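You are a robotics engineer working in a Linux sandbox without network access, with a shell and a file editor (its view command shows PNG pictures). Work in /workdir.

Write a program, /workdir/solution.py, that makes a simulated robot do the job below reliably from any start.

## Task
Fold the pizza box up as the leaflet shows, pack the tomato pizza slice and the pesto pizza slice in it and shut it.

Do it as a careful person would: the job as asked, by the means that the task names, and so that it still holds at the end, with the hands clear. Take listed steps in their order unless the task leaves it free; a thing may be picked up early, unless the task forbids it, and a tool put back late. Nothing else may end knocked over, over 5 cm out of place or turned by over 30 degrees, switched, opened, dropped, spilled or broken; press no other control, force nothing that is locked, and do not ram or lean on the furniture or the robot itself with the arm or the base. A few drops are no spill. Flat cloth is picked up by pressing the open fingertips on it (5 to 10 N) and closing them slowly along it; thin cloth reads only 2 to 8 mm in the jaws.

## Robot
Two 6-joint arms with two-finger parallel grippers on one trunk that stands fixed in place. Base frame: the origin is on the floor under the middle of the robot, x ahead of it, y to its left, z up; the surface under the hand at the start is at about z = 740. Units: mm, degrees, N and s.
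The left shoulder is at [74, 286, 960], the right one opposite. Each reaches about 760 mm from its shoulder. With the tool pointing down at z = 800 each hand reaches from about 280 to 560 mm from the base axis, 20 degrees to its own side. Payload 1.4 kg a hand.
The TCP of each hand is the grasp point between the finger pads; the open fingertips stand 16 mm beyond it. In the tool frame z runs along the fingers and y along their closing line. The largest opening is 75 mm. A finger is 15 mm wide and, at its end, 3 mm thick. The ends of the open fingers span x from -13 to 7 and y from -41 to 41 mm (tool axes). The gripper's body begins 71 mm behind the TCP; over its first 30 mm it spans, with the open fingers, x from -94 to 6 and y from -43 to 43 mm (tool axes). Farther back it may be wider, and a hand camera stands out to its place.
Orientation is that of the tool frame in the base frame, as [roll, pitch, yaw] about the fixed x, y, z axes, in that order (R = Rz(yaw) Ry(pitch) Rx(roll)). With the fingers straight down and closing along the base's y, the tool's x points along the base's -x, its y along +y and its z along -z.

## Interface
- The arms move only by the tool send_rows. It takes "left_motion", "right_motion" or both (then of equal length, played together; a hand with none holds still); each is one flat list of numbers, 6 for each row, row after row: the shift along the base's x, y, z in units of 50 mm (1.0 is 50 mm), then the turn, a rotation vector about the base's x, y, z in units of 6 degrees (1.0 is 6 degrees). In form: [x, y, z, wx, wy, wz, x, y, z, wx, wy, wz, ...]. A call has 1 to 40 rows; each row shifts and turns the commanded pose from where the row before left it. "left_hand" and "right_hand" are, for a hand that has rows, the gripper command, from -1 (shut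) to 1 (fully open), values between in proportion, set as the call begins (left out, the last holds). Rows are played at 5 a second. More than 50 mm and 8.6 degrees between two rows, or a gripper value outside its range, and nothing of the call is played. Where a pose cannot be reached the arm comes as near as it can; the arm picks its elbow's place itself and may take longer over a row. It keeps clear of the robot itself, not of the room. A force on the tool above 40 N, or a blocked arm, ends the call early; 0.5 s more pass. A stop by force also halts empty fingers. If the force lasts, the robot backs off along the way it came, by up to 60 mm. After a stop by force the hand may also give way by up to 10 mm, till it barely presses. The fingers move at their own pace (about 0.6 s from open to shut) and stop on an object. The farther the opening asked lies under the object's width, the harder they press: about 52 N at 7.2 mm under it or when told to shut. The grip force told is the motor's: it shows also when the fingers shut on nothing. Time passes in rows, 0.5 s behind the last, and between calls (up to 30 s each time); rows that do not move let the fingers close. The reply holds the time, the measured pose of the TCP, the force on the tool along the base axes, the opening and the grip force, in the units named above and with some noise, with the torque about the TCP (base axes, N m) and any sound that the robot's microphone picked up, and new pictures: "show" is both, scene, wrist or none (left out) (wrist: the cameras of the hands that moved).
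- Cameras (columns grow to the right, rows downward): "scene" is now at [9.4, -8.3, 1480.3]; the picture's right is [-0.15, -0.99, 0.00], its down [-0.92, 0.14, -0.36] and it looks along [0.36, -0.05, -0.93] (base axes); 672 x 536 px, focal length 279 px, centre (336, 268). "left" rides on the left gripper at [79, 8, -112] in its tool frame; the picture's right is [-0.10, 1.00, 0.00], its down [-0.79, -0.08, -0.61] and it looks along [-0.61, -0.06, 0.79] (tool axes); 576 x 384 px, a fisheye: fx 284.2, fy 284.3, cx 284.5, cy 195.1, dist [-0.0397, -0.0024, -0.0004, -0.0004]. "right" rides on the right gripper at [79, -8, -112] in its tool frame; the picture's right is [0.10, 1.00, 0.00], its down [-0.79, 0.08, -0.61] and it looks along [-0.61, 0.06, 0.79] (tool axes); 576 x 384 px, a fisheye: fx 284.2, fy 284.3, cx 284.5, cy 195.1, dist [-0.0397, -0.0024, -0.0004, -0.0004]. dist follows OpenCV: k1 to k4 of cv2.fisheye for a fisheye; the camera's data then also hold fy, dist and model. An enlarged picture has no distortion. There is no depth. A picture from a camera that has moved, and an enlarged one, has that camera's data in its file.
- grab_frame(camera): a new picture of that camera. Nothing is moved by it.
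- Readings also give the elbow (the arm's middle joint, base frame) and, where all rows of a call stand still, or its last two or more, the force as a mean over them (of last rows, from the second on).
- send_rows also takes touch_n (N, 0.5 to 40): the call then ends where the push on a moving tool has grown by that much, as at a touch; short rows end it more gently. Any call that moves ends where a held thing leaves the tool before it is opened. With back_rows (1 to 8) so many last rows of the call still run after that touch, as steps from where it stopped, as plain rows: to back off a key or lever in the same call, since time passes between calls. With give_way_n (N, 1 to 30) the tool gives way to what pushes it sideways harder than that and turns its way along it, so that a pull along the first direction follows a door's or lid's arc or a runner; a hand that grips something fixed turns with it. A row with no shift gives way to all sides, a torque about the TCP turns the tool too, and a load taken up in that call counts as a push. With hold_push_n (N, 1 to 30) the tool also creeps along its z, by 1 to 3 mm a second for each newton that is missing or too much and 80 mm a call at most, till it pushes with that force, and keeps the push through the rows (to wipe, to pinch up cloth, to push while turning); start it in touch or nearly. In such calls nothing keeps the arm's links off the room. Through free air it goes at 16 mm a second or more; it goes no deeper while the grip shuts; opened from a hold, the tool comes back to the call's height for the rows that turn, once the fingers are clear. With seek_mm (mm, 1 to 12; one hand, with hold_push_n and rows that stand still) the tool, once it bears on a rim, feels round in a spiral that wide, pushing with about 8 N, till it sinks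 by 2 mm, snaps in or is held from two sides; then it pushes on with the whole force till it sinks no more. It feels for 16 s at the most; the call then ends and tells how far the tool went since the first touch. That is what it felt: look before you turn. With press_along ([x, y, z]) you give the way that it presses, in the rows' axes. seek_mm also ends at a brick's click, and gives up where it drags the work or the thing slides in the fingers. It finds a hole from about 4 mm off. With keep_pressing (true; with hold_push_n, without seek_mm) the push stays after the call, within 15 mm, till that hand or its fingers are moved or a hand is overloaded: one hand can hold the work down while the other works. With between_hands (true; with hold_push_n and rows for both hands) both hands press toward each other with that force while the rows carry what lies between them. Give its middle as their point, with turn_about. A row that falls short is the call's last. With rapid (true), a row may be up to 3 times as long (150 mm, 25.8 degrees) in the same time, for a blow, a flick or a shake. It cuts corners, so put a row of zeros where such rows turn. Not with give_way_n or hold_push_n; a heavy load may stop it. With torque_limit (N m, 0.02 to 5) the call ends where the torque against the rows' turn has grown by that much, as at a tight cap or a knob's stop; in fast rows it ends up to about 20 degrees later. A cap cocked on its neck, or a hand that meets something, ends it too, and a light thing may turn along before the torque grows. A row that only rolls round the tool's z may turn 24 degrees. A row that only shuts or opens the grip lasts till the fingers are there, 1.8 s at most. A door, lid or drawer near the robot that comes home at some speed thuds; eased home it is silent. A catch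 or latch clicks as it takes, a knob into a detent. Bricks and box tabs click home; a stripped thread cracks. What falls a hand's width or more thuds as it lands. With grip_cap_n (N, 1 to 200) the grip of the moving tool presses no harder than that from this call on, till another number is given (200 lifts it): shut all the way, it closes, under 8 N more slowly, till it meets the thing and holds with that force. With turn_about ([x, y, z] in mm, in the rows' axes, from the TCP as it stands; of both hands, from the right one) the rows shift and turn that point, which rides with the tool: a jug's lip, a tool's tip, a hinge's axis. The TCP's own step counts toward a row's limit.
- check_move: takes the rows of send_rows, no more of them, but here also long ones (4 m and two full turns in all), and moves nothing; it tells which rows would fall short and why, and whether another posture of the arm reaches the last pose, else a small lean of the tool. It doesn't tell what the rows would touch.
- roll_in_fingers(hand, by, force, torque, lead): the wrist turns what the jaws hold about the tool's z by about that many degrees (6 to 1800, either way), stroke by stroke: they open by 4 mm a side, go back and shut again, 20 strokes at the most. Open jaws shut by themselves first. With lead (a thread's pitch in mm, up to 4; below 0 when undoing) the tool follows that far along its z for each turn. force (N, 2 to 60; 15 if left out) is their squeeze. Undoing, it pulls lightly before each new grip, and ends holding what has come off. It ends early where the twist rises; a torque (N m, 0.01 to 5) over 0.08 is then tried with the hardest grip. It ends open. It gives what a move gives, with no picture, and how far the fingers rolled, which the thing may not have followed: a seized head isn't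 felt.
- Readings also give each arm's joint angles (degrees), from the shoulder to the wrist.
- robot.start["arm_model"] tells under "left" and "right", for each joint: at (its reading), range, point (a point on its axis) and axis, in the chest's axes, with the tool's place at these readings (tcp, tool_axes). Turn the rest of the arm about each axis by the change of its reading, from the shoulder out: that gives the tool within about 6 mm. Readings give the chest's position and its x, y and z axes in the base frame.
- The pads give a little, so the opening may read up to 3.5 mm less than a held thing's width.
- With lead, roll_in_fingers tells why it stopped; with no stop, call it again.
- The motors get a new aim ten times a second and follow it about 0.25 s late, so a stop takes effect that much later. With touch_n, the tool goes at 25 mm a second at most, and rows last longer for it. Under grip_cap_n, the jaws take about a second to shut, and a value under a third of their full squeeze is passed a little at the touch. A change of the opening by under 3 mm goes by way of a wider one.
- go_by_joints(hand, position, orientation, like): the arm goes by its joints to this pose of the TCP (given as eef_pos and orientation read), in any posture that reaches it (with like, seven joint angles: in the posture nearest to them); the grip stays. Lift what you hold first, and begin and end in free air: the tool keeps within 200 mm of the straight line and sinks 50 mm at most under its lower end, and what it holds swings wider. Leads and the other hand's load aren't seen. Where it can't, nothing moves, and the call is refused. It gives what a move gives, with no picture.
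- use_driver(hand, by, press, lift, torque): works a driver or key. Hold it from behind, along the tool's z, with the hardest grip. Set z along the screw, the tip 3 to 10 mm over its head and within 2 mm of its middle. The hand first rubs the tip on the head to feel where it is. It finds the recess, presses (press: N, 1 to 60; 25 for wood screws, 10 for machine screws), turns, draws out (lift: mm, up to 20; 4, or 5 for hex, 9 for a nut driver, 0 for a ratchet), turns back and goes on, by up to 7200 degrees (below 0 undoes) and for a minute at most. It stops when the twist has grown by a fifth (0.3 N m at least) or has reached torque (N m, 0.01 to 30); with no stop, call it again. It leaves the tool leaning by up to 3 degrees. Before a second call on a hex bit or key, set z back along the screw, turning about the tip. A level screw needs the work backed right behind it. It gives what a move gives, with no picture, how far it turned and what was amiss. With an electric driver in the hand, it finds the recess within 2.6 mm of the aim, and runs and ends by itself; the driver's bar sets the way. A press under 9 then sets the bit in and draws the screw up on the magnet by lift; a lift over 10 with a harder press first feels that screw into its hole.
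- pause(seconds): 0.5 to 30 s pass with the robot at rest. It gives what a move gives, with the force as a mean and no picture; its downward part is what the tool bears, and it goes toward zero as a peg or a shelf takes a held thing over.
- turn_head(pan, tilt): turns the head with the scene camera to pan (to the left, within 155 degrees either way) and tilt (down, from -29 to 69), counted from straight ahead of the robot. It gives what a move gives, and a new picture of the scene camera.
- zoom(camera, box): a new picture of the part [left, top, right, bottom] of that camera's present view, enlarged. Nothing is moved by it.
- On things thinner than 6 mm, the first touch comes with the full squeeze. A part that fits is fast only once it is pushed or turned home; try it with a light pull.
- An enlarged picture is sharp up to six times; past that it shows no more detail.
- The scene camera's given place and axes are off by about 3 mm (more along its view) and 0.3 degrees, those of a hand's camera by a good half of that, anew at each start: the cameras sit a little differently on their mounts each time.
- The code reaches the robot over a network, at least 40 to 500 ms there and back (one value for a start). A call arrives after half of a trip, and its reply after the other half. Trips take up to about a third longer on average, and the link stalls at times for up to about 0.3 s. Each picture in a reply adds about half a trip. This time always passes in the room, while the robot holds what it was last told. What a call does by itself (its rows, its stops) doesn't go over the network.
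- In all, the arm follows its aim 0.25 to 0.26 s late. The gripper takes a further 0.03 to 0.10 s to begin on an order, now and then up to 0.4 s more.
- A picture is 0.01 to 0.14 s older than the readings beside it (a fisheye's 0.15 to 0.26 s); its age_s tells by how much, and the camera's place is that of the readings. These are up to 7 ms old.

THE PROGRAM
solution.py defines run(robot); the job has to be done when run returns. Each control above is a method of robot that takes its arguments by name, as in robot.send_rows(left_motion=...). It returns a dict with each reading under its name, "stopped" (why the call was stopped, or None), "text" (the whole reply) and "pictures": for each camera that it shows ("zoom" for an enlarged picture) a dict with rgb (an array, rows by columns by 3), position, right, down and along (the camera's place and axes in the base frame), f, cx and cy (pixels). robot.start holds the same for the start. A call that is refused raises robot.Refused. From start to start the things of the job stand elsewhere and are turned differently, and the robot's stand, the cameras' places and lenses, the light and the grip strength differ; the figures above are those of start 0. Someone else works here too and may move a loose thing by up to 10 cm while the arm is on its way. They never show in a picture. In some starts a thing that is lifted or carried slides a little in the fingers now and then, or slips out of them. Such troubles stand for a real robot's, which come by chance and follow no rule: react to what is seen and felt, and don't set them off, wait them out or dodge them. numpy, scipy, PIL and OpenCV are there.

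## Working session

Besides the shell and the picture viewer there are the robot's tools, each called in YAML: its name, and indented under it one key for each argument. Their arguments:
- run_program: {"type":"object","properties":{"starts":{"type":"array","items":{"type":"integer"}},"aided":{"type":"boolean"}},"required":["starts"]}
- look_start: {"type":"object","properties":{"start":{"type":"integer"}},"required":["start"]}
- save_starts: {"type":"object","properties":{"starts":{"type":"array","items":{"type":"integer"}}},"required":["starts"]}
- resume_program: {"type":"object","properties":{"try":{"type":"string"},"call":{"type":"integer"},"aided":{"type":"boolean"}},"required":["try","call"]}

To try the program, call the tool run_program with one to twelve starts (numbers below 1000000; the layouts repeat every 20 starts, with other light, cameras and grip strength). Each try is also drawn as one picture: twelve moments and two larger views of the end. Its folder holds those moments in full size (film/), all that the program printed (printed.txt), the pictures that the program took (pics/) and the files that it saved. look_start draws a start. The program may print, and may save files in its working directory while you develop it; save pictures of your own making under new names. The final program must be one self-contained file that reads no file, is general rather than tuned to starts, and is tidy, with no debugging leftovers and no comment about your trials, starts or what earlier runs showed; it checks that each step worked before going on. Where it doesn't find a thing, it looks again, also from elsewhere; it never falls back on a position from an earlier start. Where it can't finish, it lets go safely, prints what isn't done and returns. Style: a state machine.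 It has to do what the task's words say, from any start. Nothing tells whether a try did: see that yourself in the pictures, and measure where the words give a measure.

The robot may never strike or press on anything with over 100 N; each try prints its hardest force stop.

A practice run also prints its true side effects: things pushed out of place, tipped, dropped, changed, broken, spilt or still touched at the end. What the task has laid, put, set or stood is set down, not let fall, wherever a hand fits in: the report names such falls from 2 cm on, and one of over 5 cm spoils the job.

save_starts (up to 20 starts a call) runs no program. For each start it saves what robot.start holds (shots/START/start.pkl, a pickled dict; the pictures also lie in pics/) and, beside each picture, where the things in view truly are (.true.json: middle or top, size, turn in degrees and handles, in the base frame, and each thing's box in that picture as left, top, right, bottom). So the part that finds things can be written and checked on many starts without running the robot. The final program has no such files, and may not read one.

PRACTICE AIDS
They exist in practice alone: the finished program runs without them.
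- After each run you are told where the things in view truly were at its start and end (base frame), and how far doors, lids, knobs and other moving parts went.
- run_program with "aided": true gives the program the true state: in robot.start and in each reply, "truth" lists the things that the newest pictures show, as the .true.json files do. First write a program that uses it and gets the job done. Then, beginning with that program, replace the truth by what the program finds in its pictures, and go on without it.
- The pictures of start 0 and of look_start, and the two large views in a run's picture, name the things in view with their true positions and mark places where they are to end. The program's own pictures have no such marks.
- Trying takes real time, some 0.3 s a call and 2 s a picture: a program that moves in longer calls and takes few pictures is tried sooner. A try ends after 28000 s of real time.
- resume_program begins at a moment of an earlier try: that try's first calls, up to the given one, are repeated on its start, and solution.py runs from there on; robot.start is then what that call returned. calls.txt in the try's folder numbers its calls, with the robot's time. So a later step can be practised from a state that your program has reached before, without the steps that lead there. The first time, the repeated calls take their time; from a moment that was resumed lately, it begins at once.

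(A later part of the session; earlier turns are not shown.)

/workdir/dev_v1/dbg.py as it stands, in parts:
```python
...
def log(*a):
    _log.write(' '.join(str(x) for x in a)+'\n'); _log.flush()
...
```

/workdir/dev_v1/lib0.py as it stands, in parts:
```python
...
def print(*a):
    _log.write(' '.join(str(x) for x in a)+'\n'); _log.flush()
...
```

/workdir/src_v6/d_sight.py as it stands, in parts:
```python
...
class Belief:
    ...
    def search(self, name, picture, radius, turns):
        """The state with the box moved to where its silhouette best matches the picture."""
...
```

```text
truly, at the end (base frame, mm): pizza box middle [344.0, 108.0, 741.0], turned 0.0 degrees; tomato pizza slice middle [360.0, -261.0, 763.0], turned 93.0 degrees; pizza box inside top [344.0, 110.0, 743.0], turned 0.0 degrees; pesto pizza slice middle [260.0, -262.0, 763.0], turned 86.0 degrees; pizza box inner wall middle [344.0, -18.0, 775.0], turned to 15.1 degrees (shut 90.0, open 0.0); pizza box left back ear middle [282.0, 193.0, 761.0], turned to 85.6 degrees (shut 90.0, open 0.0); pizza box right back ear middle [404.0, 194.0, 760.0], turned to 85.4 degrees (shut 90.0, open 0.0); pizza box back wall middle [343.0, 214.0, 741.0], turned to -0.0 degrees (shut 90.0, open 0.0); pizza box right side middle [426.0, 109.0, 760.0], turned to 88.7 degrees (shut 90.0, open 0.0); pizza box left side middle [261.0, 108.0, 760.0], turned to 87.0 degrees (shut 90.0, open 0.0); pizza box wall top middle [344.0, -16.0, 754.0], turned to 57.4 degrees (shut 90.0, open 0.0); pizza box front wall middle [344.0, 3.0, 746.0], turned to 13.5 degrees (shut 90.0, open 0.0); pizza box left front ear middle [284.0, 23.0, 761.0], turned to 86.6 degrees (shut 90.0, open 0.0); pizza box right front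 ear middle [403.0, 25.0, 760.0], turned to 88.9 degrees (shut 90.0, open 0.0); pizza box lid middle [342.0, 314.0, 741.0], turned to 0.0 degrees (shut 90.0, open 0.0); pizza box left lid wing middle [251.0, 316.0, 742.0], turned to 0.1 degrees (shut 90.0, open 0.0)
truly, parts that move: pizza box left side turns from 90 (shut) to 0 (open) degrees: 0 at the start, 0 to 145.4 on the way, 87 at the end; pizza box back wall turns from 90 (shut) to 0 (open) degrees: -0 at the start, -0.5 to 0.9 on the way, -0 at the end; pizza box front wall turns from 90 (shut) to 0 (open) degrees: -0 at the start, -0.2 to 90.7 on the way, 13.5 at the end; pizza box left back ear turns from 90 (shut) to 0 (open) degrees: 0 at the start, -26.9 to 146.7 on the way, 85.6 at the end; pizza box left front ear turns from 90 (shut) to 0 (open) degrees: 0 at the start, -26.9 to 149.4 on the way, 86.6 at the end; pizza box right side turns from 90 (shut) to 0 (open) degrees: 0 at the start, 0 to 148.1 on the way, 88.7 at the end; pizza box wall top turns from 90 (shut) to 0 (open) degrees: 0 at the start, -0.1 to 98.2 on the way, 57.4 at the end; pizza box inner wall turns from 90 (shut) to 0 (open) degrees: 0 at the start, -1.5 to 34 on the way, 15.1 at the end
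side_walls: the side- does not stay up
side_walls: the left camera does not show the box as expected
front_wall: the top does not stay up
front_wall: a move keeps being stopped
front_wall: the front wall has not stayed rolled in
front_wall: the front wall has not stayed rolled in
front_wall: the front wall has not stayed rolled in
front_wall: the front wall has not stayed rolled in
front_wall: the front wall has not stayed rolled in
Not done: the front wall is not rolled in with its tabs home; the wings and the flap of the lid are not folded; the back wall is not up; the slices are not both packed; the lid is not shut.

start 31: the program ran to its end; ended at 2448 s after 944 calls; force stops 1, the hardest at 40 N; side effects: none; picture: runs/077_start31/film.png
truly, at the start (base frame, mm): pizza box middle [311.0, 158.0, 741.0], turned 20.0 degrees; tomato pizza slice middle [493.0, -206.0, 763.0], turned 104.0 degrees; pizza box inside top [311.0, 159.0, 743.0], turned 20.0 degrees; pesto pizza slice middle [395.0, -224.0, 763.0], turned 97.0 degrees; pizza box right side middle [405.0, 192.0, 741.0], turned to 0.0 degrees (shut 90.0, open 0.0); pizza box right back ear middle [369.0, 290.0, 741.0], turned to 0.0 degrees (shut 90.0, open 0.0); pizza box right front ear middle [441.0, 93.0, 741.0], turned to 0.0 degrees (shut 90.0, open 0.0); pizza box back wall middle [275.0, 256.0, 741.0], turned to -0.0 degrees (shut 90.0, open 0.0); pizza box front wall middle [348.0, 59.0, 741.0], turned to -0.0 degrees (shut 90.0, open 0.0); pizza box wall top middle [355.0, 38.0, 741.0], turned to 0.0 degrees (shut 90.0, open 0.0); pizza box left side middle [217.0, 123.0, 741.0], turned to 0.0 degrees (shut 90.0, open 0.0); pizza box inner wall middle [363.0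, 18.0, 741.0], turned to 0.0 degrees (shut 90.0, open 0.0); pizza box left back ear middle [181.0, 221.0, 741.0], turned to 0.0 degrees (shut 90.0, open 0.0); pizza box left front ear middle [254.0, 24.0, 741.0], turned to 0.0 degrees (shut 90.0, open 0.0); pizza box right lid wing middle [325.0, 384.0, 741.0], turned to 0.0 degrees (shut 90.0, open 0.0); pizza box lid middle [240.0, 350.0, 741.0], turned to 0.0 degrees (shut 90.0, open 0.0)
truly, at the end (base frame, mm): pizza box middle [358.0, 108.0, 741.0], turned 0.0 degrees; tomato pizza slice middle [325.0, 109.0, 754.0], turned 90.0 degrees; pizza box inside top [358.0, 110.0, 743.0], turned 0.0 degrees; pesto pizza slice middle [397.0, 110.0, 754.0], turned 90.0 degrees; beaker ring middle [307.0, -789.0, 748.0], turned -82.0 degrees; slim beaker middle [450.0, -740.0, 796.0], turned -90.0 degrees; pizza box left back ear middle [297.0, 191.0, 760.0], turned to 89.2 degrees (shut 90.0, open 0.0); pizza box back wall middle [358.0, 196.0, 760.0], turned to 86.5 degrees (shut 90.0, open 0.0); pizza box right back ear middle [418.0, 192.0, 760.0], turned to 89.2 degrees (shut 90.0, open 0.0); serving board middle [444.0, -215.0, 746.0], turned 101.0 degrees; pizza box left lid wing middle [281.0, 113.0, 761.0], turned to 89.7 degrees (shut 90.0, open 0.0)
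truly, parts that move: pizza box right side turns from 90 (shut) to 0 (open) degrees: 0 at the start, 0 to 148.5 on the way, 90 at the end; pizza box right back ear turns from 90 (shut) to 0 (open) degrees: 0 at the start, -30.7 to 148.3 on the way, 89.2 at the end; pizza box right front ear turns from 90 (shut) to 0 (open) degrees: 0 at the start, -30 to 148.2 on the way, 89.5 at the end; pizza box back wall turns from 90 (shut) to 0 (open) degrees: -0 at the start, -0.4 to 90.7 on the way, 86.5 at the end; pizza box front wall turns from 90 (shut) to 0 (open) degrees: -0 at the start, -0.2 to 90.8 on the way, 89.2 at the end; pizza box wall top turns from 90 (shut) to 0 (open) degrees: 0 at the start, -0.1 to 98.4 on the way, 81.4 at the end; pizza box left side turns from 90 (shut) to 0 (open) degrees: 0 at the start, 0 to 141.7 on the way, 89.5 at the end; pizza box inner wall turns from 90 (shut) to 0 (open) degrees: 0 at the start, -1.1 to 109.6 on the way, 97.3 at the end
front_wall: the top does not stay up

start 33: the program ran to its end; ended at 1402 s after 465 calls; force stops 1, the hardest at 40 N; side effects: none; picture: runs/077_start33/film.png
truly, at the start (base frame, mm): pizza box middle [392.0, 174.0, 741.0], turned 14.0 degrees; tomato pizza slice middle [507.0, -149.0, 763.0], turned 128.0 degrees; pizza box inside top [392.0, 176.0, 743.0], turned 14.0 degrees; pesto pizza slice middle [425.0, -206.0, 763.0], turned 121.0 degrees; pizza box left side middle [295.0, 150.0, 741.0], turned to 0.0 degrees (shut 90.0, open 0.0); pizza box back wall middle [367.0, 276.0, 741.0], turned to -0.0 degrees (shut 90.0, open 0.0); pizza box left back ear middle [270.0, 251.0, 741.0], turned to 0.0 degrees (shut 90.0, open 0.0); pizza box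 front wall middle [417.0, 72.0, 741.0], turned to -0.0 degrees (shut 90.0, open 0.0); pizza box right side middle [489.0, 198.0, 741.0], turned to 0.0 degrees (shut 90.0, open 0.0); pizza box left front ear middle [321.0, 47.0, 741.0], turned to 0.0 degrees (shut 90.0, open 0.0); pizza box wall top middle [423.0, 50.0, 741.0], turned to 0.0 degrees (shut 90.0, open 0.0); pizza box right back ear middle [464.0, 299.0, 741.0], turned to 0.0 degrees (shut 90.0, open 0.0); pizza box inner wall middle [428.0, 30.0, 741.0], turned to 0.0 degrees (shut 90.0, open 0.0); pizza box right front ear middle [515.0, 95.0, 741.0], turned to 0.0 degrees (shut 90.0, open 0.0); pizza box lid middle [343.0, 373.0, 741.0], turned to 0.0 degrees (shut 90.0, open 0.0); pizza box left lid wing middle [254.0, 354.0, 741.0], turned to 0.0 degrees (shut 90.0, open 0.0)
truly, at the end (base frame, mm): pizza box middle [263.0, 105.0, 741.0], turned -4.0 degrees; tomato pizza slice middle [507.0, -149.0, 763.0], turned 128.0 degrees; pizza box inside top [263.0, 107.0, 743.0], turned -4.0 degrees; pesto pizza slice middle [425.0, -206.0, 763.0], turned 121.0 degrees; pizza box right side middle [361.0, 98.0, 749.0], turned to 23.3 degrees (shut 90.0, open 0.0); pizza box right front ear middle [353.0, -7.0, 749.0], turned to 0.4 degrees (shut 90.0, open 0.0); pizza box front wall middle [255.0, 0.0, 742.0], turned to 1.1 degrees (shut 90.0, open 0.0); pizza box right back ear middle [368.0, 203.0, 749.0], turned to 0.4 degrees (shut 90.0, open 0.0); pizza box wall top middle [254.0, -22.0, 742.0], turned to -0.1 degrees (shut 90.0, open 0.0); pizza box inner wall middle [252.0, -43.0, 743.0], turned to -0.0 degrees (shut 90.0, open 0.0); pizza box left side middle [179.0, 111.0, 760.0], turned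 to 83.2 degrees (shut 90.0, open 0.0); pizza box back wall middle [270.0, 210.0, 742.0], turned to 0.0 degrees (shut 90.0, open 0.0); pizza box left front ear middle [171.0, 5.0, 760.0], turned to -1.0 degrees (shut 90.0, open 0.0); pizza box left back ear middle [186.0, 215.0, 760.0], turned to -1.1 degrees (shut 90.0, open 0.0); pizza box right lid wing middle [368.0, 306.0, 742.0], turned to 0.2 degrees (shut 90.0, open 0.0); pizza box lid middle [277.0, 310.0, 742.0], turned to -0.0 degrees (shut 90.0, open 0.0)
truly, parts that move: pizza box left side turns from 90 (shut) to 0 (open) degrees: 0 at the start, 0 to 141.2 on the way, 83.2 at the end; pizza box back wall turns from 90 (shut) to 0 (open) degrees: -0 at the start, -0.4 to 0.3 on the way, 0 at the end; pizza box left back ear turns from 90 (shut) to 0 (open) degrees: 0 at the start, -11.3 to 0.7 on the way, -1.1 at the end; pizza box front wall turns from 90 (shut) to 0 (open) degrees: -0 at the start, -0 to 1.2 on the way, 1.1 at the end; pizza box right side turns from 90 (shut) to 0 (open) degrees: 0 at the start, 0 to 51.2 on the way, 23.3 at the end; pizza box left front ear turns from 90 (shut) to 0 (open) degrees: 0 at the start, -10.9 to 0.6 on the way, -1 at the end; pizza box wall top turns from 90 (shut) to 0 (open) degrees: 0 at the start, -0.1 to 0 on the way, -0.1 at the end; pizza box right back ear turns from 90 (shut) to 0 (open) degrees: 0 at the start, 0 to 0.5 on the way, 0.4 at the end
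ears: no place is found for the box where the hands reach
ears: the left camera does not show the box as expected
ears: no place is found for the box where the hands reach
ears: no place is found for the box where the hands reach
ears: the left camera does not show the box as expected
ears: the left camera does not show the box as expected
ears: the left camera does not show the box as expected
Not done: the ears are not folded in; the front wall is not rolled in with its tabs home; the wings and the flap of the lid are not folded; the back wall is not up; the slices are not both packed; the lid is not shut.

start 36: the program ran to its end; ended at 2475 s after 895 calls; force stops 5, the hardest at 40 N; side effects: none; picture: runs/077_start36/film.png
truly, at the start (base frame, mm): pizza box middle [410.0, 166.0, 741.0], turned -8.0 degrees; tomato pizza slice middle [579.0, -154.0, 763.0], turned 41.0 degrees; pizza box inside top [410.0, 168.0, 743.0], turned -8.0 degrees; pesto pizza slice middle [518.0, -75.0, 763.0], turned 34.0 degrees; pizza box left side middle [311.0, 181.0, 741.0], turned to 0.0 degrees (shut 90.0, open 0.0); pizza box left front ear middle [296.0, 76.0, 741.0], turned to 0.0 degrees (shut 90.0, open 0.0); pizza box front wall middle [395.0, 62.0, 741.0], turned to -0.0 degrees (shut 90.0, open 0.0); pizza box left back ear middle [326.0, 284.0, 741.0], turned to 0.0 degrees (shut 90.0, open 0.0); pizza box back wall middle [425.0, 271.0, 741.0], turned to -0.0 degrees (shut 90.0, open 0.0); pizza box wall top middle [392.0, 41.0, 741.0], turned to 0.0 degrees (shut 90.0, open 0.0); pizza box inner wall middle [389.0, 19.0, 741.0], turned to 0.0 degrees (shut 90.0, open 0.0); pizza box right side middle [509.0, 152.0, 741.0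], turned to 0.0 degrees (shut 90.0, open 0.0); pizza box right front ear middle [494.0, 47.0, 741.0], turned to 0.0 degrees (shut 90.0, open 0.0); pizza box right back ear middle [524.0, 255.0, 741.0], turned to 0.0 degrees (shut 90.0, open 0.0); pizza box left lid wing middle [350.0, 385.0, 741.0], turned to 0.0 degrees (shut 90.0, open 0.0); pizza box lid middle [440.0, 370.0, 741.0], turned to 0.0 degrees (shut 90.0, open 0.0)
truly, at the end (base frame, mm): pizza box middle [350.0, 103.0, 741.0], turned 1.0 degrees; tomato pizza slice middle [316.0, 102.0, 754.0], turned 90.0 degrees; pizza box inside top [350.0, 104.0, 743.0], turned 1.0 degrees; pesto pizza slice middle [387.0, 110.0, 754.0], turned 90.0 degrees; beaker ring middle [357.0, -739.0, 748.0], turned -82.0 degrees; slim beaker middle [500.0, -690.0, 796.0], turned -90.0 degrees; pizza box left back ear middle [288.0, 185.0, 760.0], turned to 89.2 degrees (shut 90.0, open 0.0); pizza box back wall middle [348.0, 190.0, 760.0], turned to 86.7 degrees (shut 90.0, open 0.0); pizza box right back ear middle [409.0, 187.0, 760.0], turned to 89.2 degrees (shut 90.0, open 0.0)
truly, parts that move: pizza box left side turns from 90 (shut) to 0 (open) degrees: 0 at the start, 0 to 146.4 on the way, 89.5 at the end; pizza box left front ear turns from 90 (shut) to 0 (open) degrees: 0 at the start, -22.2 to 150 on the way, 89.5 at the end; pizza box front wall turns from 90 (shut) to 0 (open) degrees: -0 at the start, -0.2 to 90.7 on the way, 89.3 at the end; pizza box left back ear turns from 90 (shut) to 0 (open) degrees: 0 at the start, -22.4 to 148.1 on the way, 89.2 at the end; pizza box back wall turns from 90 (shut) to 0 (open) degrees: -0 at the start, -0.5 to 90.7 on the way, 86.7 at the end; pizza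 box wall top turns from 90 (shut) to 0 (open) degrees: 0 at the start, -0.1 to 98.4 on the way, 81.5 at the end; pizza box inner wall turns from 90 (shut) to 0 (open) degrees: 0 at the start, -1.1 to 109.8 on the way, 97.5 at the end; pizza box right side turns from 90 (shut) to 0 (open) degrees: 0 at the start, 0 to 145.5 on the way, 89.5 at the end
lid_edges: the arm fell short of a pose

start 37: the program ran to its end; ended at 1967 s after 759 calls; force stops 0; side effects: none; picture: runs/077_start37/film.png
truly, at the start (base frame, mm): pizza box middle [401.0, 150.0, 741.0], turned -3.0 degrees; tomato pizza slice middle [472.0, -193.0, 763.0], turned 101.0 degrees; pizza box inside top [401.0, 151.0, 743.0], turned -3.0 degrees; pesto pizza slice middle [373.0, -207.0, 763.0], turned 94.0 degrees; pizza box left side middle [301.0, 156.0, 741.0], turned to 0.0 degrees (shut 90.0, open 0.0); pizza box left back ear middle [307.0, 260.0, 741.0], turned to 0.0 degrees (shut 90.0, open 0.0); pizza box back wall middle [407.0, 255.0, 741.0], turned to -0.0 degrees (shut 90.0, open 0.0); pizza box left front ear middle [295.0, 50.0, 741.0], turned to 0.0 degrees (shut 90.0, open 0.0); pizza box front wall middle [395.0, 45.0, 741.0], turned to -0.0 degrees (shut 90.0, open 0.0); pizza box right side middle [501.0, 144.0, 741.0], turned to 0.0 degrees (shut 90.0, open 0.0); pizza box right back ear middle [507.0, 248.0, 741.0], turned to 0.0 degrees (shut 90.0, open 0.0); pizza box wall top middle [393.0, 23.0, 741.0], turned to 0.0 degrees (shut 90.0, open 0.0); pizza box left lid wing middle [322.0, 363.0, 741.0], turned to 0.0 degrees (shut 90.0, open 0.0); pizza box lid middle [413.0, 355.0, 741.0], turned to 0.0 degrees (shut 90.0, open 0.0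); pizza box inner wall middle [392.0, 1.0, 741.0], turned to 0.0 degrees (shut 90.0, open 0.0); pizza box right front ear middle [494.0, 38.0, 741.0], turned to 0.0 degrees (shut 90.0, open 0.0)
truly, at the end (base frame, mm): pizza box middle [336.0, 91.0, 741.0], turned 0.0 degrees; tomato pizza slice middle [300.0, 93.0, 754.0], turned 90.0 degrees; pizza box inside top [336.0, 93.0, 743.0], turned 0.0 degrees; pesto pizza slice middle [372.0, 93.0, 754.0], turned 91.0 degrees; beaker ring middle [307.0, -739.0, 748.0], turned -82.0 degrees; slim beaker middle [450.0, -690.0, 796.0], turned -90.0 degrees; pizza box left back ear middle [275.0, 175.0, 760.0], turned to 89.2 degrees (shut 90.0, open 0.0); pizza box back wall middle [336.0, 179.0, 760.0], turned to 86.3 degrees (shut 90.0, open 0.0); pizza box right back ear middle [396.0, 175.0, 760.0], turned to 89.2 degrees (shut 90.0, open 0.0); serving board middle [423.0, -200.0, 746.0], turned 98.0 degrees; spacer tube middle [480.0, -800.0, 790.0], turned -90.0 degrees
truly, parts that move: pizza box left side turns from 90 (shut) to 0 (open) degrees: 0 at the start, 0 to 147 on the way, 89.6 at the end; pizza box left back ear turns from 90 (shut) to 0 (open) degrees: 0 at the start, -31.5 to 146.5 on the way, 89.2 at the end; pizza box back wall turns from 90 (shut) to 0 (open) degrees: -0 at the start, -0.6 to 90.7 on the way, 86.3 at the end; pizza box left front ear turns from 90 (shut) to 0 (open) degrees: 0 at the start, -31.6 to 150.2 on the way, 89.5 at the end; pizza box front wall turns from 90 (shut) to 0 (open) degrees: -0 at the start, -0.2 to 90.7 on the way, 89.3 at the end; pizza box right side turns from 90 (shut) to 0 (open) degrees: 0 at the start, 0 to 146.3 on the way, 89.5 at the end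; pizza box right back ear turns from 90 (shut) to 0 (open) degrees: 0 at the start, -28 to 140.6 on the way, 89.2 at the end; pizza box wall top turns from 90 (shut) to 0 (open) degrees: 0 at the start, -0.1 to 98.1 on the way, 81.1 at the end
front_wall: the front wall has not stayed rolled in

start 39: the program ran to its end; ended at 3175 s after 1152 calls; force stops 5, the hardest at 40 N; side effects: none; picture: runs/077_start39/film.png
truly, at the start (base frame, mm): pizza box middle [341.0, 104.0, 741.0], turned -22.0 degrees; tomato pizza slice middle [489.0, -169.0, 763.0], turned -129.0 degrees; pizza box inside top [342.0, 105.0, 743.0], turned -22.0 degrees; pesto pizza slice middle [563.0, -236.0, 763.0], turned -136.0 degrees; pizza box left side middle [248.0, 142.0, 741.0], turned to 0.0 degrees (shut 90.0, open 0.0); pizza box front wall middle [301.0, 6.0, 741.0], turned to -0.0 degrees (shut 90.0, open 0.0); pizza box back wall middle [381.0, 201.0, 741.0], turned to -0.0 degrees (shut 90.0, open 0.0); pizza box right side middle [433.0, 66.0, 741.0], turned to 0.0 degrees (shut 90.0, open 0.0); pizza box wall top middle [292.0, -14.0, 741.0], turned to 0.0 degrees (shut 90.0, open 0.0); pizza box left front ear middle [208.0, 44.0, 741.0], turned to 0.0 degrees (shut 90.0, open 0.0); pizza box left back ear middle [289.0, 238.0, 741.0], turned to 0.0 degrees (shut 90.0, open 0.0); pizza box inner wall middle [284.0, -34.0, 741.0], turned to 0.0 degrees (shut 90.0, open 0.0); pizza box right front ear middle [393.0, -32.0, 741.0], turned to 0.0 degrees (shut 90.0, open 0.0); pizza box right back ear middle [473.0, 162.0, 741.0], turned to 0.0 degrees (shut 90.0, open 0.0); pizza box lid middle [419.0, 293.0, 741.0], turned to 0.0 degrees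 (shut 90.0, open 0.0); pizza box left lid wing middle [336.0, 331.0, 741.0], turned to 0.0 degrees (shut 90.0, open 0.0)
truly, at the end (base frame, mm): pizza box middle [345.0, 78.0, 741.0], turned -1.0 degrees; tomato pizza slice middle [308.0, 77.0, 754.0], turned -91.0 degrees; pizza box inside top [345.0, 79.0, 743.0], turned -1.0 degrees; pesto pizza slice middle [383.0, 78.0, 754.0], turned -91.0 degrees; pizza box left back ear middle [286.0, 162.0, 760.0], turned to 89.2 degrees (shut 90.0, open 0.0); pizza box back wall middle [346.0, 166.0, 760.0], turned to 86.2 degrees (shut 90.0, open 0.0); beaker ring middle [356.0, -839.0, 748.0], turned -82.0 degrees; pizza box right back ear middle [406.0, 160.0, 760.0], turned to 89.2 degrees (shut 90.0, open 0.0); slim beaker middle [500.0, -790.0, 796.0], turned -90.0 degrees
truly, parts that move: pizza box left side turns from 90 (shut) to 0 (open) degrees: 0 at the start, 0 to 148.2 on the way, 89.6 at the end; pizza box front wall turns from 90 (shut) to 0 (open) degrees: -0 at the start, -0.2 to 90.7 on the way, 89.3 at the end; pizza box back wall turns from 90 (shut) to 0 (open) degrees: -0 at the start, -0.9 to 90.7 on the way, 86.2 at the end; pizza box right side turns from 90 (shut) to 0 (open) degrees: 0 at the start, 0 to 146.9 on the way, 89.7 at the end; pizza box wall top turns from 90 (shut) to 0 (open) degrees: 0 at the start, -0.1 to 98.2 on the way, 80.9 at the end; pizza box left front ear turns from 90 (shut) to 0 (open) degrees: 0 at the start, -29.2 to 148.4 on the way, 89.5 at the end; pizza box left back ear turns from 90 (shut) to 0 (open) degrees: 0 at the start, -29.9 to 142.8 on the way, 89.2 at the end; pizza box inner wall turns from 90 (shut) to 0 (open) degrees: 0 at the start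, -1.2 to 111.1 on the way, 97.9 at the end
front_wall: the front wall has not stayed rolled in
```

```bash
cd /workdir; for s in 20 21 23 24 25 29 30 31 33 36 37 39; do echo -n "$s: "; grep ' stroke ' runs/077_start$s/log.txt | python3 -c "
import sys,re
last=None;o=''
for l in sys.stdin:
    m=re.search(r'stroke (\S+) \(.(\w).*true (-?\d+) ?(-?\d+ )?',l)
    if m[1]!=last: o+=' |'+m[1]+m[2]; last=m[1]
    o+=' '+m[3]+('/'+m[4].strip() if m[1]=='top' else '')
print(o)"; done
```

```text
20:  |side+l 0 1 14 29 84 89 |side-l 10 10 26 84 90 |topl 1/1 3/-1 4/-1 4/-1 5/-1 5/-1 6/-1 7/-1 7/-1 8/-1 9/-1 9/-1 10/-1 12/1 |wing-l 0 11 18 94 |wing+l 0 4 17 34 76 95 |flapl 4 13 50 61
21:  |side-l 0 1 12 12 27 80 88 |side+l 0 0 9 11 14 27 74 78 80 83 |topl 2/0 3/-1 4/-1 5/-1 5/-1 5/-1 6/-1 6/-1 6/-1 7/-1 7/-1 8/-1 7/-1 8/0 8/-1 9/-1 8/-1 9/-1 9/-1 10/-1 10/-1 10/-1 12/-1 |wing-l 0 1 7 32 90 |wing+l 1 2 10 9 33 73 78 93 |flapl 2 2 9 11 50
23:  |side+l 0 0 10 16 24 69 86 |side-l 0 2 10 15 22 34 68 85 |topl 1/1 2/0 3/-1 2/-1 2/-1 3/-1 4/-1 3/-1 4/-1 4/-1 4/0 4/-1 5/-1 6/-1 6/-1 7/-1 7/-1 8/-1 8/-1 9/-1 9/-1 10/-1 12/-1 |wing-l 11 35 91 |wing+l 1 0 9 10 14 36 79 97 |flapl 3 10 14 48 61
24:  |side-l 3 11 16 21 28 82 86 |side+l 5 12 26 84 90 |topl 4/-1 4/-1 4/-1 6/-1 7/-1 7/-1 8/-1 10/1 11/-1 |wing-l 0 10 23 36 89 |wing+l 7 14 37 94 |flapl 8 16 45 57
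25:  |side-l 4 12 26 84 84 |side+l 0 0 12 23 31 81 87 |topl 1/0 2/0 4/0 5/0 5/0 6/1 6/1 6/1 7/1 7/1 8/1 |wing-l 10 30 92 |wing+l 4 4 21 30 47 79 79 98 |flapl 10 17 58
29:  |side+l 4 11 14 29 83 88 |side-l 10 13 23 31 33 81 89 |topl 1/0 2/0 5/-1 6/-1 7/-1 6/-1 7/-1 8/-1 8/-1 9/-1 9/-1 10/-1 |wing-l 13 29 82 94 |wing+l 1 1 8 10 35 92 |flapl 16 41 57
30:  |side+l 0 2 14 25 84 84 89 |side-l 0 1 0 1 0 1 4 5 4 4 4 4 5 6 6 12 27 66 87 |topl 1/0 1/0 1/1 2/0 2/-1 3/0 3/-1 3/-1 3/-1 4/-1 4/-1 4/-1 4/-1 5/-1 5/-1 5/0 6/-1 6/-1 6/-1 6/-1 7/0 6/-1 7/-1 7/-1 7/-1 7/-1 7/0
31:  |side+l 1 7 10 13 28 81 89 |side-l 10 11 22 34 82 82 85 |topl 1/1 2/0 3/0 3/-1 4/-1 4/-1 4/-1 5/-1 5/-1 6/-1 6/-1 7/-1 7/-1 8/-1 9/-1 9/-1 9/-1 9/-1 9/-1 11/-1 13/-1 |wing-l 10 30 96 |wing+l 1 2 9 31 91 |flapl 0 1 8 13 36 58
33:  |side-l 3 10 17 30 84 84 |side+l 1 1 5 7 8 7 15 22 23
36:  |side-l 0 9 26 81 81 87 |side+l 0 1 3 4 5 7 14 28 80 80 84 |topl 1/0 1/1 1/0 1/1 0/0 3/-1 4/1 6/-1 6/-1 7/-1 9/1 |wing-l 1 0 6 16 91 |wing+l 0 0 0 0 1 2 12 35 92 |flapl 2 1 5 6 15 52
37:  |side-l 4 11 12 29 80 88 |side+l 5 12 19 31 83 87 |topl 1/0 2/-1 3/-1 3/-1 4/-1 5/-1 6/-1 7/-1 7/-1 8/-1 9/-1 10/-1 |wing-l 5 16 84 84 99 |wing+l 8 15 36 94 |flapl 10 20 54
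39:  |side+l 0 0 0 0 2 3 11 26 34 71 74 88 |side-l 3 10 26 66 79 80 89 89 |topl 1/0 3/-1 3/-1 4/-1 4/-1 5/-1 6/-1 6/-1 6/-1 7/0 7/-1 8/-1 8/-1 10/1 |wing-l 1 4 14 85 92 |wing+l 0 1 3 6 5 3 5 5 5 8 25 87 |flapl 4 11 46 61
```

```bash
cd /workdir; cat > ST <<'E'
# ST run-prefix : stroke sequences
for d in runs/$1*; do echo -n "${d#*start}: "; grep ' stroke ' $d/log.txt | python3 -c "
import sys,re
last=None;o=''
for l in sys.stdin:
    m=re.search(r'stroke (\S+) \(.(\w).*true (-?\d+) ?(-?\d+ )?',l)
    if m[1]!=last: o+=' |'+m[1]+m[2]; last=m[1]
    o+=' '+m[3]
print(o)"; done
E
sh ST 073; grep 'stroke top' runs/077_start37/log.txt | head -3 | cut -c1-100; 
```

```text
1:  |side-l 12 24 37 85 86 |side+l 12 28 62 87 |topl 6 9 10 12 12 13
12:  |side-l 11 27 85 86 |side+l 8 16 29 83 88 |topl 6 8 11 13 14 16 |wing-l 1 1 0 0 0 0 0 0 0 0 1 1 1 0 0 0 0 7 7 33 93 |wing+l 8 24 93 |flapl 20 62
14:  |side-l 11 29 30 84 88 |side+l 13 24 34 85 88 |topl 6 9 11 13 15
15:  |side+l 0 8 17 30 70 88 |side-l 10 19 19 30 65 86 |topl 4 7 9 11 12 13 |wing-l 0 0 1 0 17 36 94 |wing+l 0 0 0 0 0 0 0 0 0 0 0 0 0 0 0 0 0 0 0 0 0 0 0 0 0 0 2 3 3 19 40 93 |flapl 19 56
18:  |side-l 6 18 32 84 87 |side+l 14 25 73 80 87 |topl 6 9 11 12 13 14 15 |wing-l 0 1 1 19 34 93 |wing+l 1 8 24 93 |flapl 20 61
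2:  |side-l 12 25 84 86 |side+l 14 30 84 90 |topl 6 9 12 13 15 |wing-l 2 8 8 33 83 95 |wing+l 2 3 3 6 21 87 94 |flapl 20 56
7:  |side+r 6 20 30 83 87 |side-l 3 14 30 84 84 84 84 85 85 |topl 4 5 6 6 8 9 10 10 11 |wing-l 0 0 2 3 4 4 6 24 60 94 |wing+l 0 0 1 0 1 0 1 0 0 0 0 0 1 0 0 0 0 0 0 0 0 0 0 0 0 0 0 0 1 0 0 0 1 0 1 0 0 0 0 0 0 0 0 0 1 0 0 0 0 0 0 0 1 0 0 0 1 1 0 1 0 0 0 0 0 0 0 0 0 0 0 0 0 0 0 0 0 0 0 0 0 0 1 1 0 1 1 1 0 0 0 0 0 0 0 0 0 0 0 0 0 0 0 0 0 0 0 0 0 0 0 1
8:  |side+l 14 30 86 89 |side-l 13 29 80 87 |topl 6 10 12 14 15 17 |wing-l 8 24 79 93 |wing+l 20 35 95 |flapl 21 54
242 stroke top ('left', -1, 0) 0->1 true 1 0  [387 104   0] d(5,-0,0) 
258 stroke top ('right', -1, 10) 1->0 true 2 -1  [384 105   0] d(2,-1,0) 
274 stroke top ('left', -1, 0) 0->1 true 3 -1  [389 114   0] d(7,-0,0) 
```

```bash
cd /workdir; sh V 077_start37 259 274 top,inner,front; echo; grep 'stroke top' runs/073_start8/log.txt | head -2 | cut -c1-60; sh V 077_start30 120 137 side-
```

```text
259 travel T(382,106,1,0,0)
 ARRANGE 'left', -1, 0) at [384.1 105.2 0.3] 2.4s
260 travel l[-15 -138 43] w75.3 g0 F[0 0 1] W1 T(382,106,1,0,0) top=2
 LOOK left 160/183 d(5,-2,0)
261 stroke l[-13 -134 4] w75.3 g0 F[0 0 2] W0 T(382,106,1,0,0) top=2
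 LOOK left 123/141 d(5,-2,0)
262 draw_up l[-11 -131 -5] w74.7 g0 F[0 -1 -13] W15 T(382,106,1,0,0) top=2
263 draw_up l[-10 -130 -5] w64.4 g9 F[-1 0 -14] W15 T(382,104,1,0,0) top=2
264 draw_up l[-9 -128 -6] w64.3 g9 F[-1 1 -16] W19 T(382,104,1,0,0) top=2
265 draw_up l[-10 -127 -8] w64.3 g8 F[-1 3 -21] W23 T(382,104,1,0,0) top=2
266 draw_up l[-11 -126 -5] w63.7 g16 F[-1 1 -20] W24 T(382,104,1,0,0) inner=2 top=6
267 draw_up l[-10 -127 -5] w63.7 g17 F[-1 1 -20] W24 T(382,104,1,0,0) inner=2 top=6
268 draw_up l[-14 -131 -3] w63.6 g16 F[-1 2 -19] W24 T(382,104,1,0,0) inner=4 top=8
269 draw_up l[-13 -136 -2] w47.4 g16 F[-1 3 -18] W24 T(382,107,1,0,0) inner=6 top=9
270 draw_up l[-11 -128 -2] w47.4 g14 F[0 5 -16] W23 T(382,107,1,0,0) inner=9 top=12
271 draw_up l[-11 -127 1] w46.5 g10 F[0 7 -15] W22 T(382,107,1,0,0) inner=14 top=18
272 draw_up l[-8 -136 12] w71.2 g0 F[-1 3 -2] W4 T(382,114,0,0,0) top=3
273 stroke l[-10 -136 24] w71.8 g0 F[0 2 3] W0 T(382,114,1,0,0) top=3
274 rise l[-10 -136 102] w75.1 g0 F[0 2 4] W1 T(382,114,1,0,0) top=3
 LOOK left 123/139 d(7,-0,0)
 ARRANGE 'left', -1, 0) at [388.5 113.5 0.1] 0.0s

176 stroke top ('left', -1, 0) 0->4 true 6 -1  [353 120  -3]
187 stroke top ('left', -1, 0) 4->9 true 10 -1  [354 136  -4
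120 draw_up l[-93 -2 -1] w63.5 g4 F[1 -1 -21] W16 T(358,98,0,0,0)
121 draw_up l[-93 -1 -2] w61.0 g11 F[3 -1 -21] W19 T(358,98,0,0,0)
122 draw_up l[-93 -1 -1] w60.8 g10 F[2 -1 -21] W17 T(358,98,0,0,0) side-=6
123 draw_up l[-95 0 0] w54.4 g15 F[2 -1 -22] W18 T(358,98,0,0,0) side-=7
124 draw_up l[-96 1 1] w49.8 g13 F[3 0 -21] W16 T(358,98,0,0,0) side-=12
125 draw_up l[-95 2 2] w39.6 g0 F[4 0 -20] W19 T(360,98,0,0,0)
126 draw_up l[-99 1 6] w64.4 g0 F[1 0 -6] W2 T(369,99,1,1,0)
127 stroke l[-98 -1 20] w64.6 g0 F[0 0 -1] W1 T(369,99,0,1,0)
128 rise l[-97 -4 105] w74.5 g0 F[0 0 0] W0 T(369,99,0,1,0)
 LOOK left 153/154 d(-3,-2,-0)
 ARRANGE 'left', -1, 0) at [365.5 97.2 0.6] 0.0s
129 travel l[-89 -14 46] w74.5 g0 F[0 0 -3] W0 T(369,99,0,1,0)
 LOOK left 90/90 d(-1,-0,-0)
130 stroke l[-92 -11 8] w74.5 g0 F[0 0 -3] W0 T(369,99,0,1,0)
 LOOK left 68/68 d(-3,0,0)
131 draw_up l[-95 -13 -3] w74.7 g0 F[-1 0 -16] W13 T(369,99,0,1,0)
132 draw_up l[-93 -13 -3] w65.3 g3 F[0 -1 -18] W16 T(367,99,0,1,0)
133 draw_up l[-92 -15 -3] w61.9 g3 F[1 -1 -20] W18 T(367,99,0,1,0)
134 draw_up l[-90 -12 -3] w59.3 g12 F[3 -1 -21] W18 T(367,99,0,1,0)
135 draw_up l[-91 -13 -2] w59.2 g12 F[2 -1 -20] W17 T(367,99,0,1,0) side-=6
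136 draw_up l[-91 -14 0] w42.9 g0 F[2 -1 -21] W17 T(372,99,0,1,0)
137 draw_up l[-98 -12 2] w67.8 g0 F[1 0 -6] W4 T(376,100,0,1,0)
```

```bash
cd /workdir; W=140 sh L 077_start33 150 300 | head -24
```

```text
162 side+ (left, 1, 0) 4->6 true 8 [299 101 -3] d(2,-2,1) 
175 side+ (left, 1, 0) 6->5 true 7 [283 102 -5] d(4,-5,1) 
181 shift [283 102 -5] goal [345. 100.] 0 -> [344 95 2]
196 side+ (left, 1, 0) 5->12 true 15 [327 97 1] d(-1,-3,2) 
 NOTE 204 stopped in row 3 (left hand): the force on the tool passed its limit at 40 N 
207 side+ (left, 1, 0) 12->19 true 22 [303 96 -1] d(3,-7,2) 
225 side+ (left, 1, 0) 19->92 true 23 bent 160 [297 98 -2] d(34,-7,2) fe+ 7/0 side+ 92/23
225 == side_walls t=523 T(263,105,0,-4,0) side+=23 side-=83 d(34,-7,2) fe+ 7/0 side+ 92/23
233 shift [297 98 -2] goal [345. 100.] 0 -> [292 93 -2]
242 shift [292 93 -2] goal [345. 100.] 0 -> [296 91 -1]
250 shift [296 91 -1] goal [360. 100.] 0 -> [296 84 -2]
259 shift [296 84 -2] goal [360. 100.] 0 -> [306 89 -2]
268 shift [306 89 -2] goal [360. 100.] 0 -> [306 90 -2]
268 TROUBLE in ears [ears:1912, fold_ear:1444, arrange:1207] no place is found for the box where the hands reach
268 == recover t=640 T(263,105,0,-4,0) d(43,-15,2) fe+ 7/0 side+ 93/23 side- 88/83
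270 == survey t=649 T(263,105,0,-4,0) d(4,-5,0) side- 88/83
274 == calibrate t=678 T(263,105,0,-4,0) d(16,5,4) side+ 92/23 side- 88/83
282 shift [279 110 0] goal [360. 100.] 0 -> [299 95 -2]
291 shift [299 95 -2] goal [345. 100.] 0 -> [300 95 -1]
300 shift [300 95 -1] goal [360. 100.] 0 -> [304 94 -1]
```

```bash
cd /workdir; sh V 077_start33 207 226 side; cat t/lk.py | head -30
```

```text
207 rise l[52 5 94] w75.1 g0 F[0 1 4] W0 T(300,103,0,-3,0) side+=22 side-=83
 LOOK left 76/77 d(3,-7,2)
 ARRANGE 'left', 1, 0) at [303.2 96.5 -0.8] 0.0s
208 anchor l[89 1 105] w75.1 g0 F[0 0 0] W0 T(300,103,0,-3,0) side+=22 side-=83
209 travel l[88 1 49] w75.1 g0 F[0 0 -2] W0 T(300,103,0,-3,0) side+=22 side-=83
 LOOK left 81/81 d(3,-8,3)
210 stroke l[87 2 13] w75.1 g0 F[0 0 -1] W0 T(300,103,0,-3,0) side+=22 side-=83
 LOOK left 70/70 d(3,-8,2)
211 draw_up l[78 0 -3] w75.1 g0 F[2 0 -11] W11 T(300,103,0,-3,0) side+=22 side-=83
212 draw_up l[76 0 -3] w70.1 g6 F[1 0 -14] W11 T(301,103,0,-2,0) side+=22 side-=83
213 draw_up l[75 -2 -4] w70.1 g6 F[0 1 -16] W16 T(301,103,0,-2,0) side+=22 side-=83
214 draw_up l[70 -3 -5] w55.1 g10 F[-3 1 -18] W18 T(296,103,0,-3,0) side+=25 side-=83
215 draw_up l[65 -1 1] w46.7 g8 F[-4 1 -16] W18 T(290,104,0,-3,0) side+=45 side-=83
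216 draw_up l[56 -2 3] w40.5 g7 F[-4 1 -17] W18 T(279,106,0,-4,0) side+=51 side-=83
217 draw_up l[52 -5 2] w32.3 g18 F[-5 1 -18] W20 T(270,106,0,-4,0) side+=45 side-=83
218 draw_up l[51 -5 4] w31.6 g18 F[-5 0 -14] W17 T(269,105,0,-4,0) side+=47 side-=83
219 draw_up l[52 -4 5] w31.0 g18 F[-5 0 -15] W18 T(267,105,0,-3,0) side+=48 side-=83
220 draw_up l[63 -1 13] w55.9 g0 F[1 1 -5] W2 T(263,105,0,-4,0) side+=23 side-=83
221 stroke l[62 -1 26] w56.1 g0 F[-1 -1 0] W0 T(263,105,0,-4,0) side+=23 side-=83
222 rise l[62 -3 106] w75.2 g0 F[-1 0 2] W2 T(263,105,0,-4,0) side+=23 side-=83
 LOOK left None d(40,-10,3) side+ 87/23
223 rise l[60 -2 156] w75.2 g0 F[0 0 1] W1 T(263,105,0,-4,0) side+=23 side-=83
 LOOK left None d(40,-10,3) side+ 87/23
224 rise T(263,105,0,-4,0) side+=23 side-=83
 LOOK left 52/77 d(34,-7,2) fe+ 7/0 side+ 92/23
225 stroke l[65 -3 104] w75.2 g0 F[0 0 0] W1 T(263,105,0,-4,0) side+=23 side-=83
226 travel l[80 -23 75] w36.0 g0 F[0 0 0] W1 T(263,105,0,-4,0) side+=23 side-=83
 LOOK left None d(34,-7,2) fe+ 7/0 side+ 92/23
exec(open('/workdir/t/look.py').read().split("if __name__")[0])
ims=[]
for a in sys.argv[1:]:
    run,n=a.split(':'); B,name,pic,T=replay(run,int(n)); s=bstr(B); f=B.fit(name,pic); g=B.update(name,pic)
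    print(a,name,s,'|',tstr(T),'| first',f.agree.sum(),f.judged.sum(),'after',g and '%d/%d %s'%(g.agree.sum(),g.judged.sum(),bstr(B)))
    im=cv2.resize(overlay(B,name,pic,g or f),(691,461),interpolation=cv2.INTER_AREA); cv2.putText(im,a[4:],(5,20),0,0.6,(255,255,0),2); ims.append(im)
if len(ims)%2: ims.append(ims[0]*0)
Image.fromarray(np.vstack([np.hstack(ims[i:i+2]) for i in range(0,len(ims),2)])).save('/tmp/a.png')
```

```bash
cd /workdir; grep -n "TROUBLE\|laid" runs/077_start24/log.txt | cut -c1-150 | head -4;  sh V 077_start24 655 690 xx | cut -c1-150
```

```text
56:659 laid tomato ('left', 0, 0, -90) true[-35   1   3] yaw -91 tilt 0
57:663 TROUBLE in packing ['pick:1774', 'reach:1011', 'command_for:376'] a pose of the right hand is out of reach
61:679 TROUBLE in packing ['pick:1774', 'reach:1011', 'command_for:376'] a pose of the right hand is out of reach
65:695 TROUBLE in packing ['pick:1774', 'reach:1011', 'command_for:376'] a pose of the right hand is out of reach
655 lay_in l[-36 9 49] w51.7 g12 F[-1 -1 5] W1 T(351,105,0,1,0)
656 lay_in l[-36 8 19] w51.7 g12 F[-1 0 2] W1 T(351,105,0,1,0)
657 set_down l[-35 7 5] w51.7 g12 F[0 0 -1] W3 T(351,105,0,1,0)
658 set_down l[-34 5 7] w61.8 g0 F[-1 -1 3] W1 T(351,105,0,1,0)
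659 set_down l[-31 5 74] w61.8 g0 F[-1 -1 3] W1 T(351,105,0,1,0)
 ARRANGE Hold(hand='left', 0, 0, ) at [349.1 105.6 0.3] 0.0s
660 travel l[-39 6 68] w65.7 g0 F[-1 0 3] W2 T(351,105,0,1,0)
 LOOK left 98/106 d(-2,0,-1) inner 89/98 top 89/81
 SIGHT tomato left [315 108 743] yaw -89 true[316 105 743] yaw -90 tilt 0
661 travel T(351,105,0,1,0)
 ARRANGE Hold(hand='right', 180, 24, ) at [349.2 105.5 0.3] 4.9s
662 travel r[24 -285 82] w74.5 g0 F[0 0 -1] W0 T(351,105,0,1,0)
 SIGHT pesto right [377 -183 752] yaw -163 true[377 -182 752] yaw -162 tilt 0
663 pick r[26 -290 42] w74.5 g0 F[1 0 -1] W0 T(351,105,0,1,0)
 SIGHT pesto right [359 -184 752] yaw 16 true[377 -182 752] yaw -162 tilt 0
664 let_go r[24 -292 39] w74.5 g0 F[0 0 -1] W1 T(351,105,0,1,0)
665 let_go r[23 -292 39] w74.5 g0 F[0 0 0] W1 T(351,105,0,1,0)
666 let_go r[23 -294 50] w74.5 g0 F[-1 0 3] W1 T(351,105,0,1,0)
667 let_go r[24 -295 97] w74.5 g0 F[-1 0 2] W0 T(351,105,0,1,0)
668 travel T(351,105,0,1,0)
669 views T(351,105,0,1,0)
 LOOK scene 255/281 d(-0,2,-0) flap 58/45
670 travel r[-56 -34 188] w74.5 g0 F[0 0 0] W1 T(351,105,0,1,0)
 LOOK right 207/219 d(-0,3,-0) flap 58/45 inner 89/98 top 89/81
671 travel T(351,105,0,1,0)
672 travel l[-36 66 187] w65.7 g0 F[0 0 2] W0 T(351,105,0,1,0)
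 LOOK left 191/227 d(-0,2,-0) flap 58/45 inner 89/98 top 89/81
673 travel T(351,105,0,1,0)
674 views T(351,105,0,1,0)
 SIGHT pesto scene [373 -181 752] yaw -162 true[377 -182 752] yaw -162 tilt 0
 SIGHT tomato scene [316 107 752] yaw -90 true[316 105 743] yaw -90 tilt 0
 ARRANGE Hold(hand='left', 0, 0, ) at [350.5 107.4 0.6] 0.0s
676 travel l[-34 1 79] w65.7 g0 F[-1 0 1] W1 T(351,105,0,1,0)
 LOOK left 102/110 d(-0,2,-0) flap 58/45 inner 89/98 top 89/81
 SIGHT tomato left [316 109 743] yaw -89 true[316 105 743] yaw -90 tilt 0
677 travel T(351,105,0,1,0)
 ARRANGE Hold(hand='right', 180, 24, ) at [350.6 107.3 0.6] 4.7s
678 travel r[22 -287 83] w74.5 g0 F[0 0 -1] W1 T(351,105,0,1,0)
 SIGHT pesto right [376 -181 752] yaw -162 true[377 -182 752] yaw -162 tilt 0
679 pick r[24 -287 43] w74.5 g0 F[0 0 0] W0 T(351,105,0,1,0)
 SIGHT pesto right [358 -184 752] yaw 16 true[377 -182 752] yaw -162 tilt 0
680 let_go r[22 -288 40] w74.5 g0 F[0 0 -1] W1 T(351,105,0,1,0)
681 let_go r[22 -288 40] w74.5 g0 F[0 0 -1] W0 T(351,105,0,1,0)
682 let_go r[23 -286 51] w74.5 g0 F[0 0 2] W1 T(351,105,0,1,0)
683 let_go r[24 -285 98] w74.5 g0 F[-1 0 2] W0 T(351,105,0,1,0)
684 travel T(351,105,0,1,0)
685 views T(351,105,0,1,0)
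 LOOK scene 281/315 d(-0,1,-0) flap 58/45
686 travel r[-56 -33 189] w74.5 g0 F[0 0 -1] W1 T(351,105,0,1,0)
 LOOK right 204/218 d(-0,1,-0) flap 57/45 inner 89/98 top 89/81
687 travel T(351,105,0,1,0)
688 travel l[-38 68 188] w65.7 g0 F[0 0 1] W1 T(351,105,0,1,0)
 LOOK left 188/232 d(-0,2,-0) flap 57/45 inner 89/98 top 89/81
689 travel T(351,105,0,1,0)
690 views T(351,105,0,1,0)
 SIGHT pesto scene [374 -182 752] yaw -162 true[377 -182 752] yaw -162 tilt 0
 SIGHT tomato scene [316 107 752] yaw -90 true[316 105 743] yaw -90 tilt 0
 ARRANGE Hold(hand='left', 0, 0, ) at [350.7 106.5 0.6] 0.0s
```

```bash
cd /workdir; for s in 25 37 39 30; do echo "== $s"; grep -n "TROUBLE in front\|== recover\|== front\|stopped" runs/077_start$s/log.txt | cut -d: -f2- | sed "s/(the readings are.*//; s/; the commanded.*//; s/'//g; s/  */ /g" | cut -c1-190 | tail -n +1 | grep -v "left hand" | head -8; done
```

```text
== 25
501 TROUBLE in front_wall [front_wall:1921, roll_front:1495, check_front:1504] the front wall has not stayed rolled in
505 == recover t=1189 T(338,177,0,31,0) d(-1,1,0) be+ 86/80
558 == front_wall t=1322 T(346,118,0,0,0) front=89 fe+=89 fe-=89 inner=98 top=81 d(-2,2,-0) be+ 86/80 inner 89/98 top 89/81
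== 37
451 TROUBLE in front_wall [front_wall:1921, roll_front:1495, check_front:1504] the front wall has not stayed rolled in
455 == recover t=1187 T(336,117,0,-11,0) d(2,-0,-1) 
496 == front_wall t=1301 T(335,116,0,-11,0) front=89 fe+=89 fe-=89 inner=98 top=81 d(-2,3,-0) inner 89/98 top 89/81
== 39
 NOTE 131 stopped in row 4 (right hand): the force on the tool passed its limit at 40 N 
716 TROUBLE in front_wall [roll_front:1496, press_front:1521, check_front:1504] the front wall has not stayed rolled in
720 == recover t=2031 T(340,97,0,3,0) d(4,-10,-1) front 55/44 side+ 102/88
760 == front_wall t=2153 T(340,97,0,3,0) front=89 fe+=89 fe-=89 inner=98 top=81 d(-2,6,-0) inner 89/98 top 89/81
== 30
313 == recover t=763 T(384,91,0,5,0) d(6,15,3) 
381 == recover t=957 T(417,95,0,2,0) d(-52,6,-1) side- 87/33
689 TROUBLE in front_wall [front_wall:1917, fold:1340] the top does not stay up
689 == recover t=1797 T(343,168,1,3,0) d(-1,-6,-2) 
 NOTE 939 stopped in row 2 (right hand): the held thing left the tool
 NOTE 940 stopped in row 7 (right hand): the held thing left the tool
 NOTE 941 stopped in row 2 (right hand): the held thing left the tool
 NOTE 942 stopped in row 8 (right hand): the held thing left the tool
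```

```bash
cd /workdir; F() { sh V $1 $2 $3 top,inner,front | sed 's/l\[[^]]*\] w[0-9.]* g[0-9]* F\[[^]]*\] W[0-9]* //; s/roll_front //; s/T([^)]*)//; s/front=/f/; s/inner=/i/; s/top=/t/'; }; F 077_start37 428 451 | head -26; echo; F 077_start25 482 501 | head -12;
```

```text
428 r[-1 -160 2] w0.0 g43 F[-1 6 -1] W5  t9
429 r[-2 -148 29] w0.0 g43 F[0 10 -2] W9  f3 i13 t34
430 r[5 -112 56] w0.0 g43 F[0 3 1] W2  f50 i7 t36
431 r[5 -112 58] w35.9 g0 F[0 0 1] W2  f63 i6 t32
432 r[4 -116 56] w35.9 g0 F[-1 3 -3] W2  f63 i6 t33
433 r[4 -96 54] w35.7 g0 F[0 3 -3] W3  f79 i6 t34
434 r[4 -86 54] w35.7 g0 F[0 2 -4] W4  f89 i6 t34
435 r[4 -79 50] w35.7 g0 F[0 2 -5] W5  f91 i10 t45
436 r[4 -75 45] w35.7 g0 F[0 2 -5] W5  f91 i11 t62
437 r[4 -73 40] w35.8 g0 F[0 1 -6] W5  f91 i11 t75
438 r[4 -74 29] w35.8 g0 F[0 1 -7] W6  f91 i12 t91
439 r[3 -75 22] w36.2 g0 F[0 1 -8] W6  f91 i18 t97
440 r[4 -74 23] w29.1 g7 F[0 1 -8] W6  f91 i23 t98
441 r[3 -77 -1] w28.0 g2 F[0 0 -8] W6  f90 i50 t98
442 r[4 -76 5] w30.9 g2 F[0 0 0] W2  f87 i58 t86
443 r[0 -82 5] w8.7 g29 F[0 0 1] W1  f90 i112 t68
444 r[0 -83 5] w8.7 g27 F[0 0 1] W1  f90 i112 t68
445 r[2 -85 0] w8.8 g29 F[0 0 -17] W17  f90 i111 t69
446 r[2 -84 2] w8.8 g28 F[-1 0 -7] W6  f90 i111 t69
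447 r[1 -82 1] w17.8 g1 F[0 -1 1] W2  f88 i95 t72
448 r[2 -82 1] w66.3 g0 F[0 0 -2] W3  f52 i66 t55
449 rise r[2 -81 105] w66.4 g0 F[0 0 0] W0  f52 i66 t55
 LOOK right None d(5,1,-0)
450 rise r[2 -79 157] w66.4 g0 F[0 0 0] W0  f52 i66 t55
 LOOK right 207/230 d(3,1,-1)
451 check_front r[2 -81 105] w66.4 g0 F[0 0 -1] W0  f52 i66 t55

482 r[-3 -124 45] w36.0 g0 F[0 5 -1] W3  f39 i12 t47
483 r[-3 -102 52] w36.1 g0 F[-1 2 -1] W3  f66 i10 t42
484 r[-2 -98 52] w36.1 g0 F[0 2 -2] W2  f75 i10 t41
485 r[-1 -86 51] w35.9 g0 F[0 1 -2] W3  f87 i10 t41
486 r[-1 -83 51] w35.9 g0 F[1 1 -4] W4  f91 i10 t43
487 r[-1 -79 46] w35.9 g0 F[0 0 -5] W5  f91 i13 t60
488 r[-1 -78 41] w35.9 g0 F[0 0 -5] W4  f91 i14 t76
489 r[-2 -78 36] w35.9 g0 F[0 -1 -7] W6  f91 i16 t85
490 r[-3 -80 26] w35.9 g0 F[0 -1 -9] W7  f91 i27 t98
491 r[-1 -76 23] w28.2 g0 F[0 -1 -7] W5  f91 i30 t98
492 r[-4 -77 3] w28.2 g3 F[-1 -1 -6] W9  f90 i50 t98
493 r[-2 -76 5] w28.3 g2 F[0 -1 1] W3  f89 i50 t97
```

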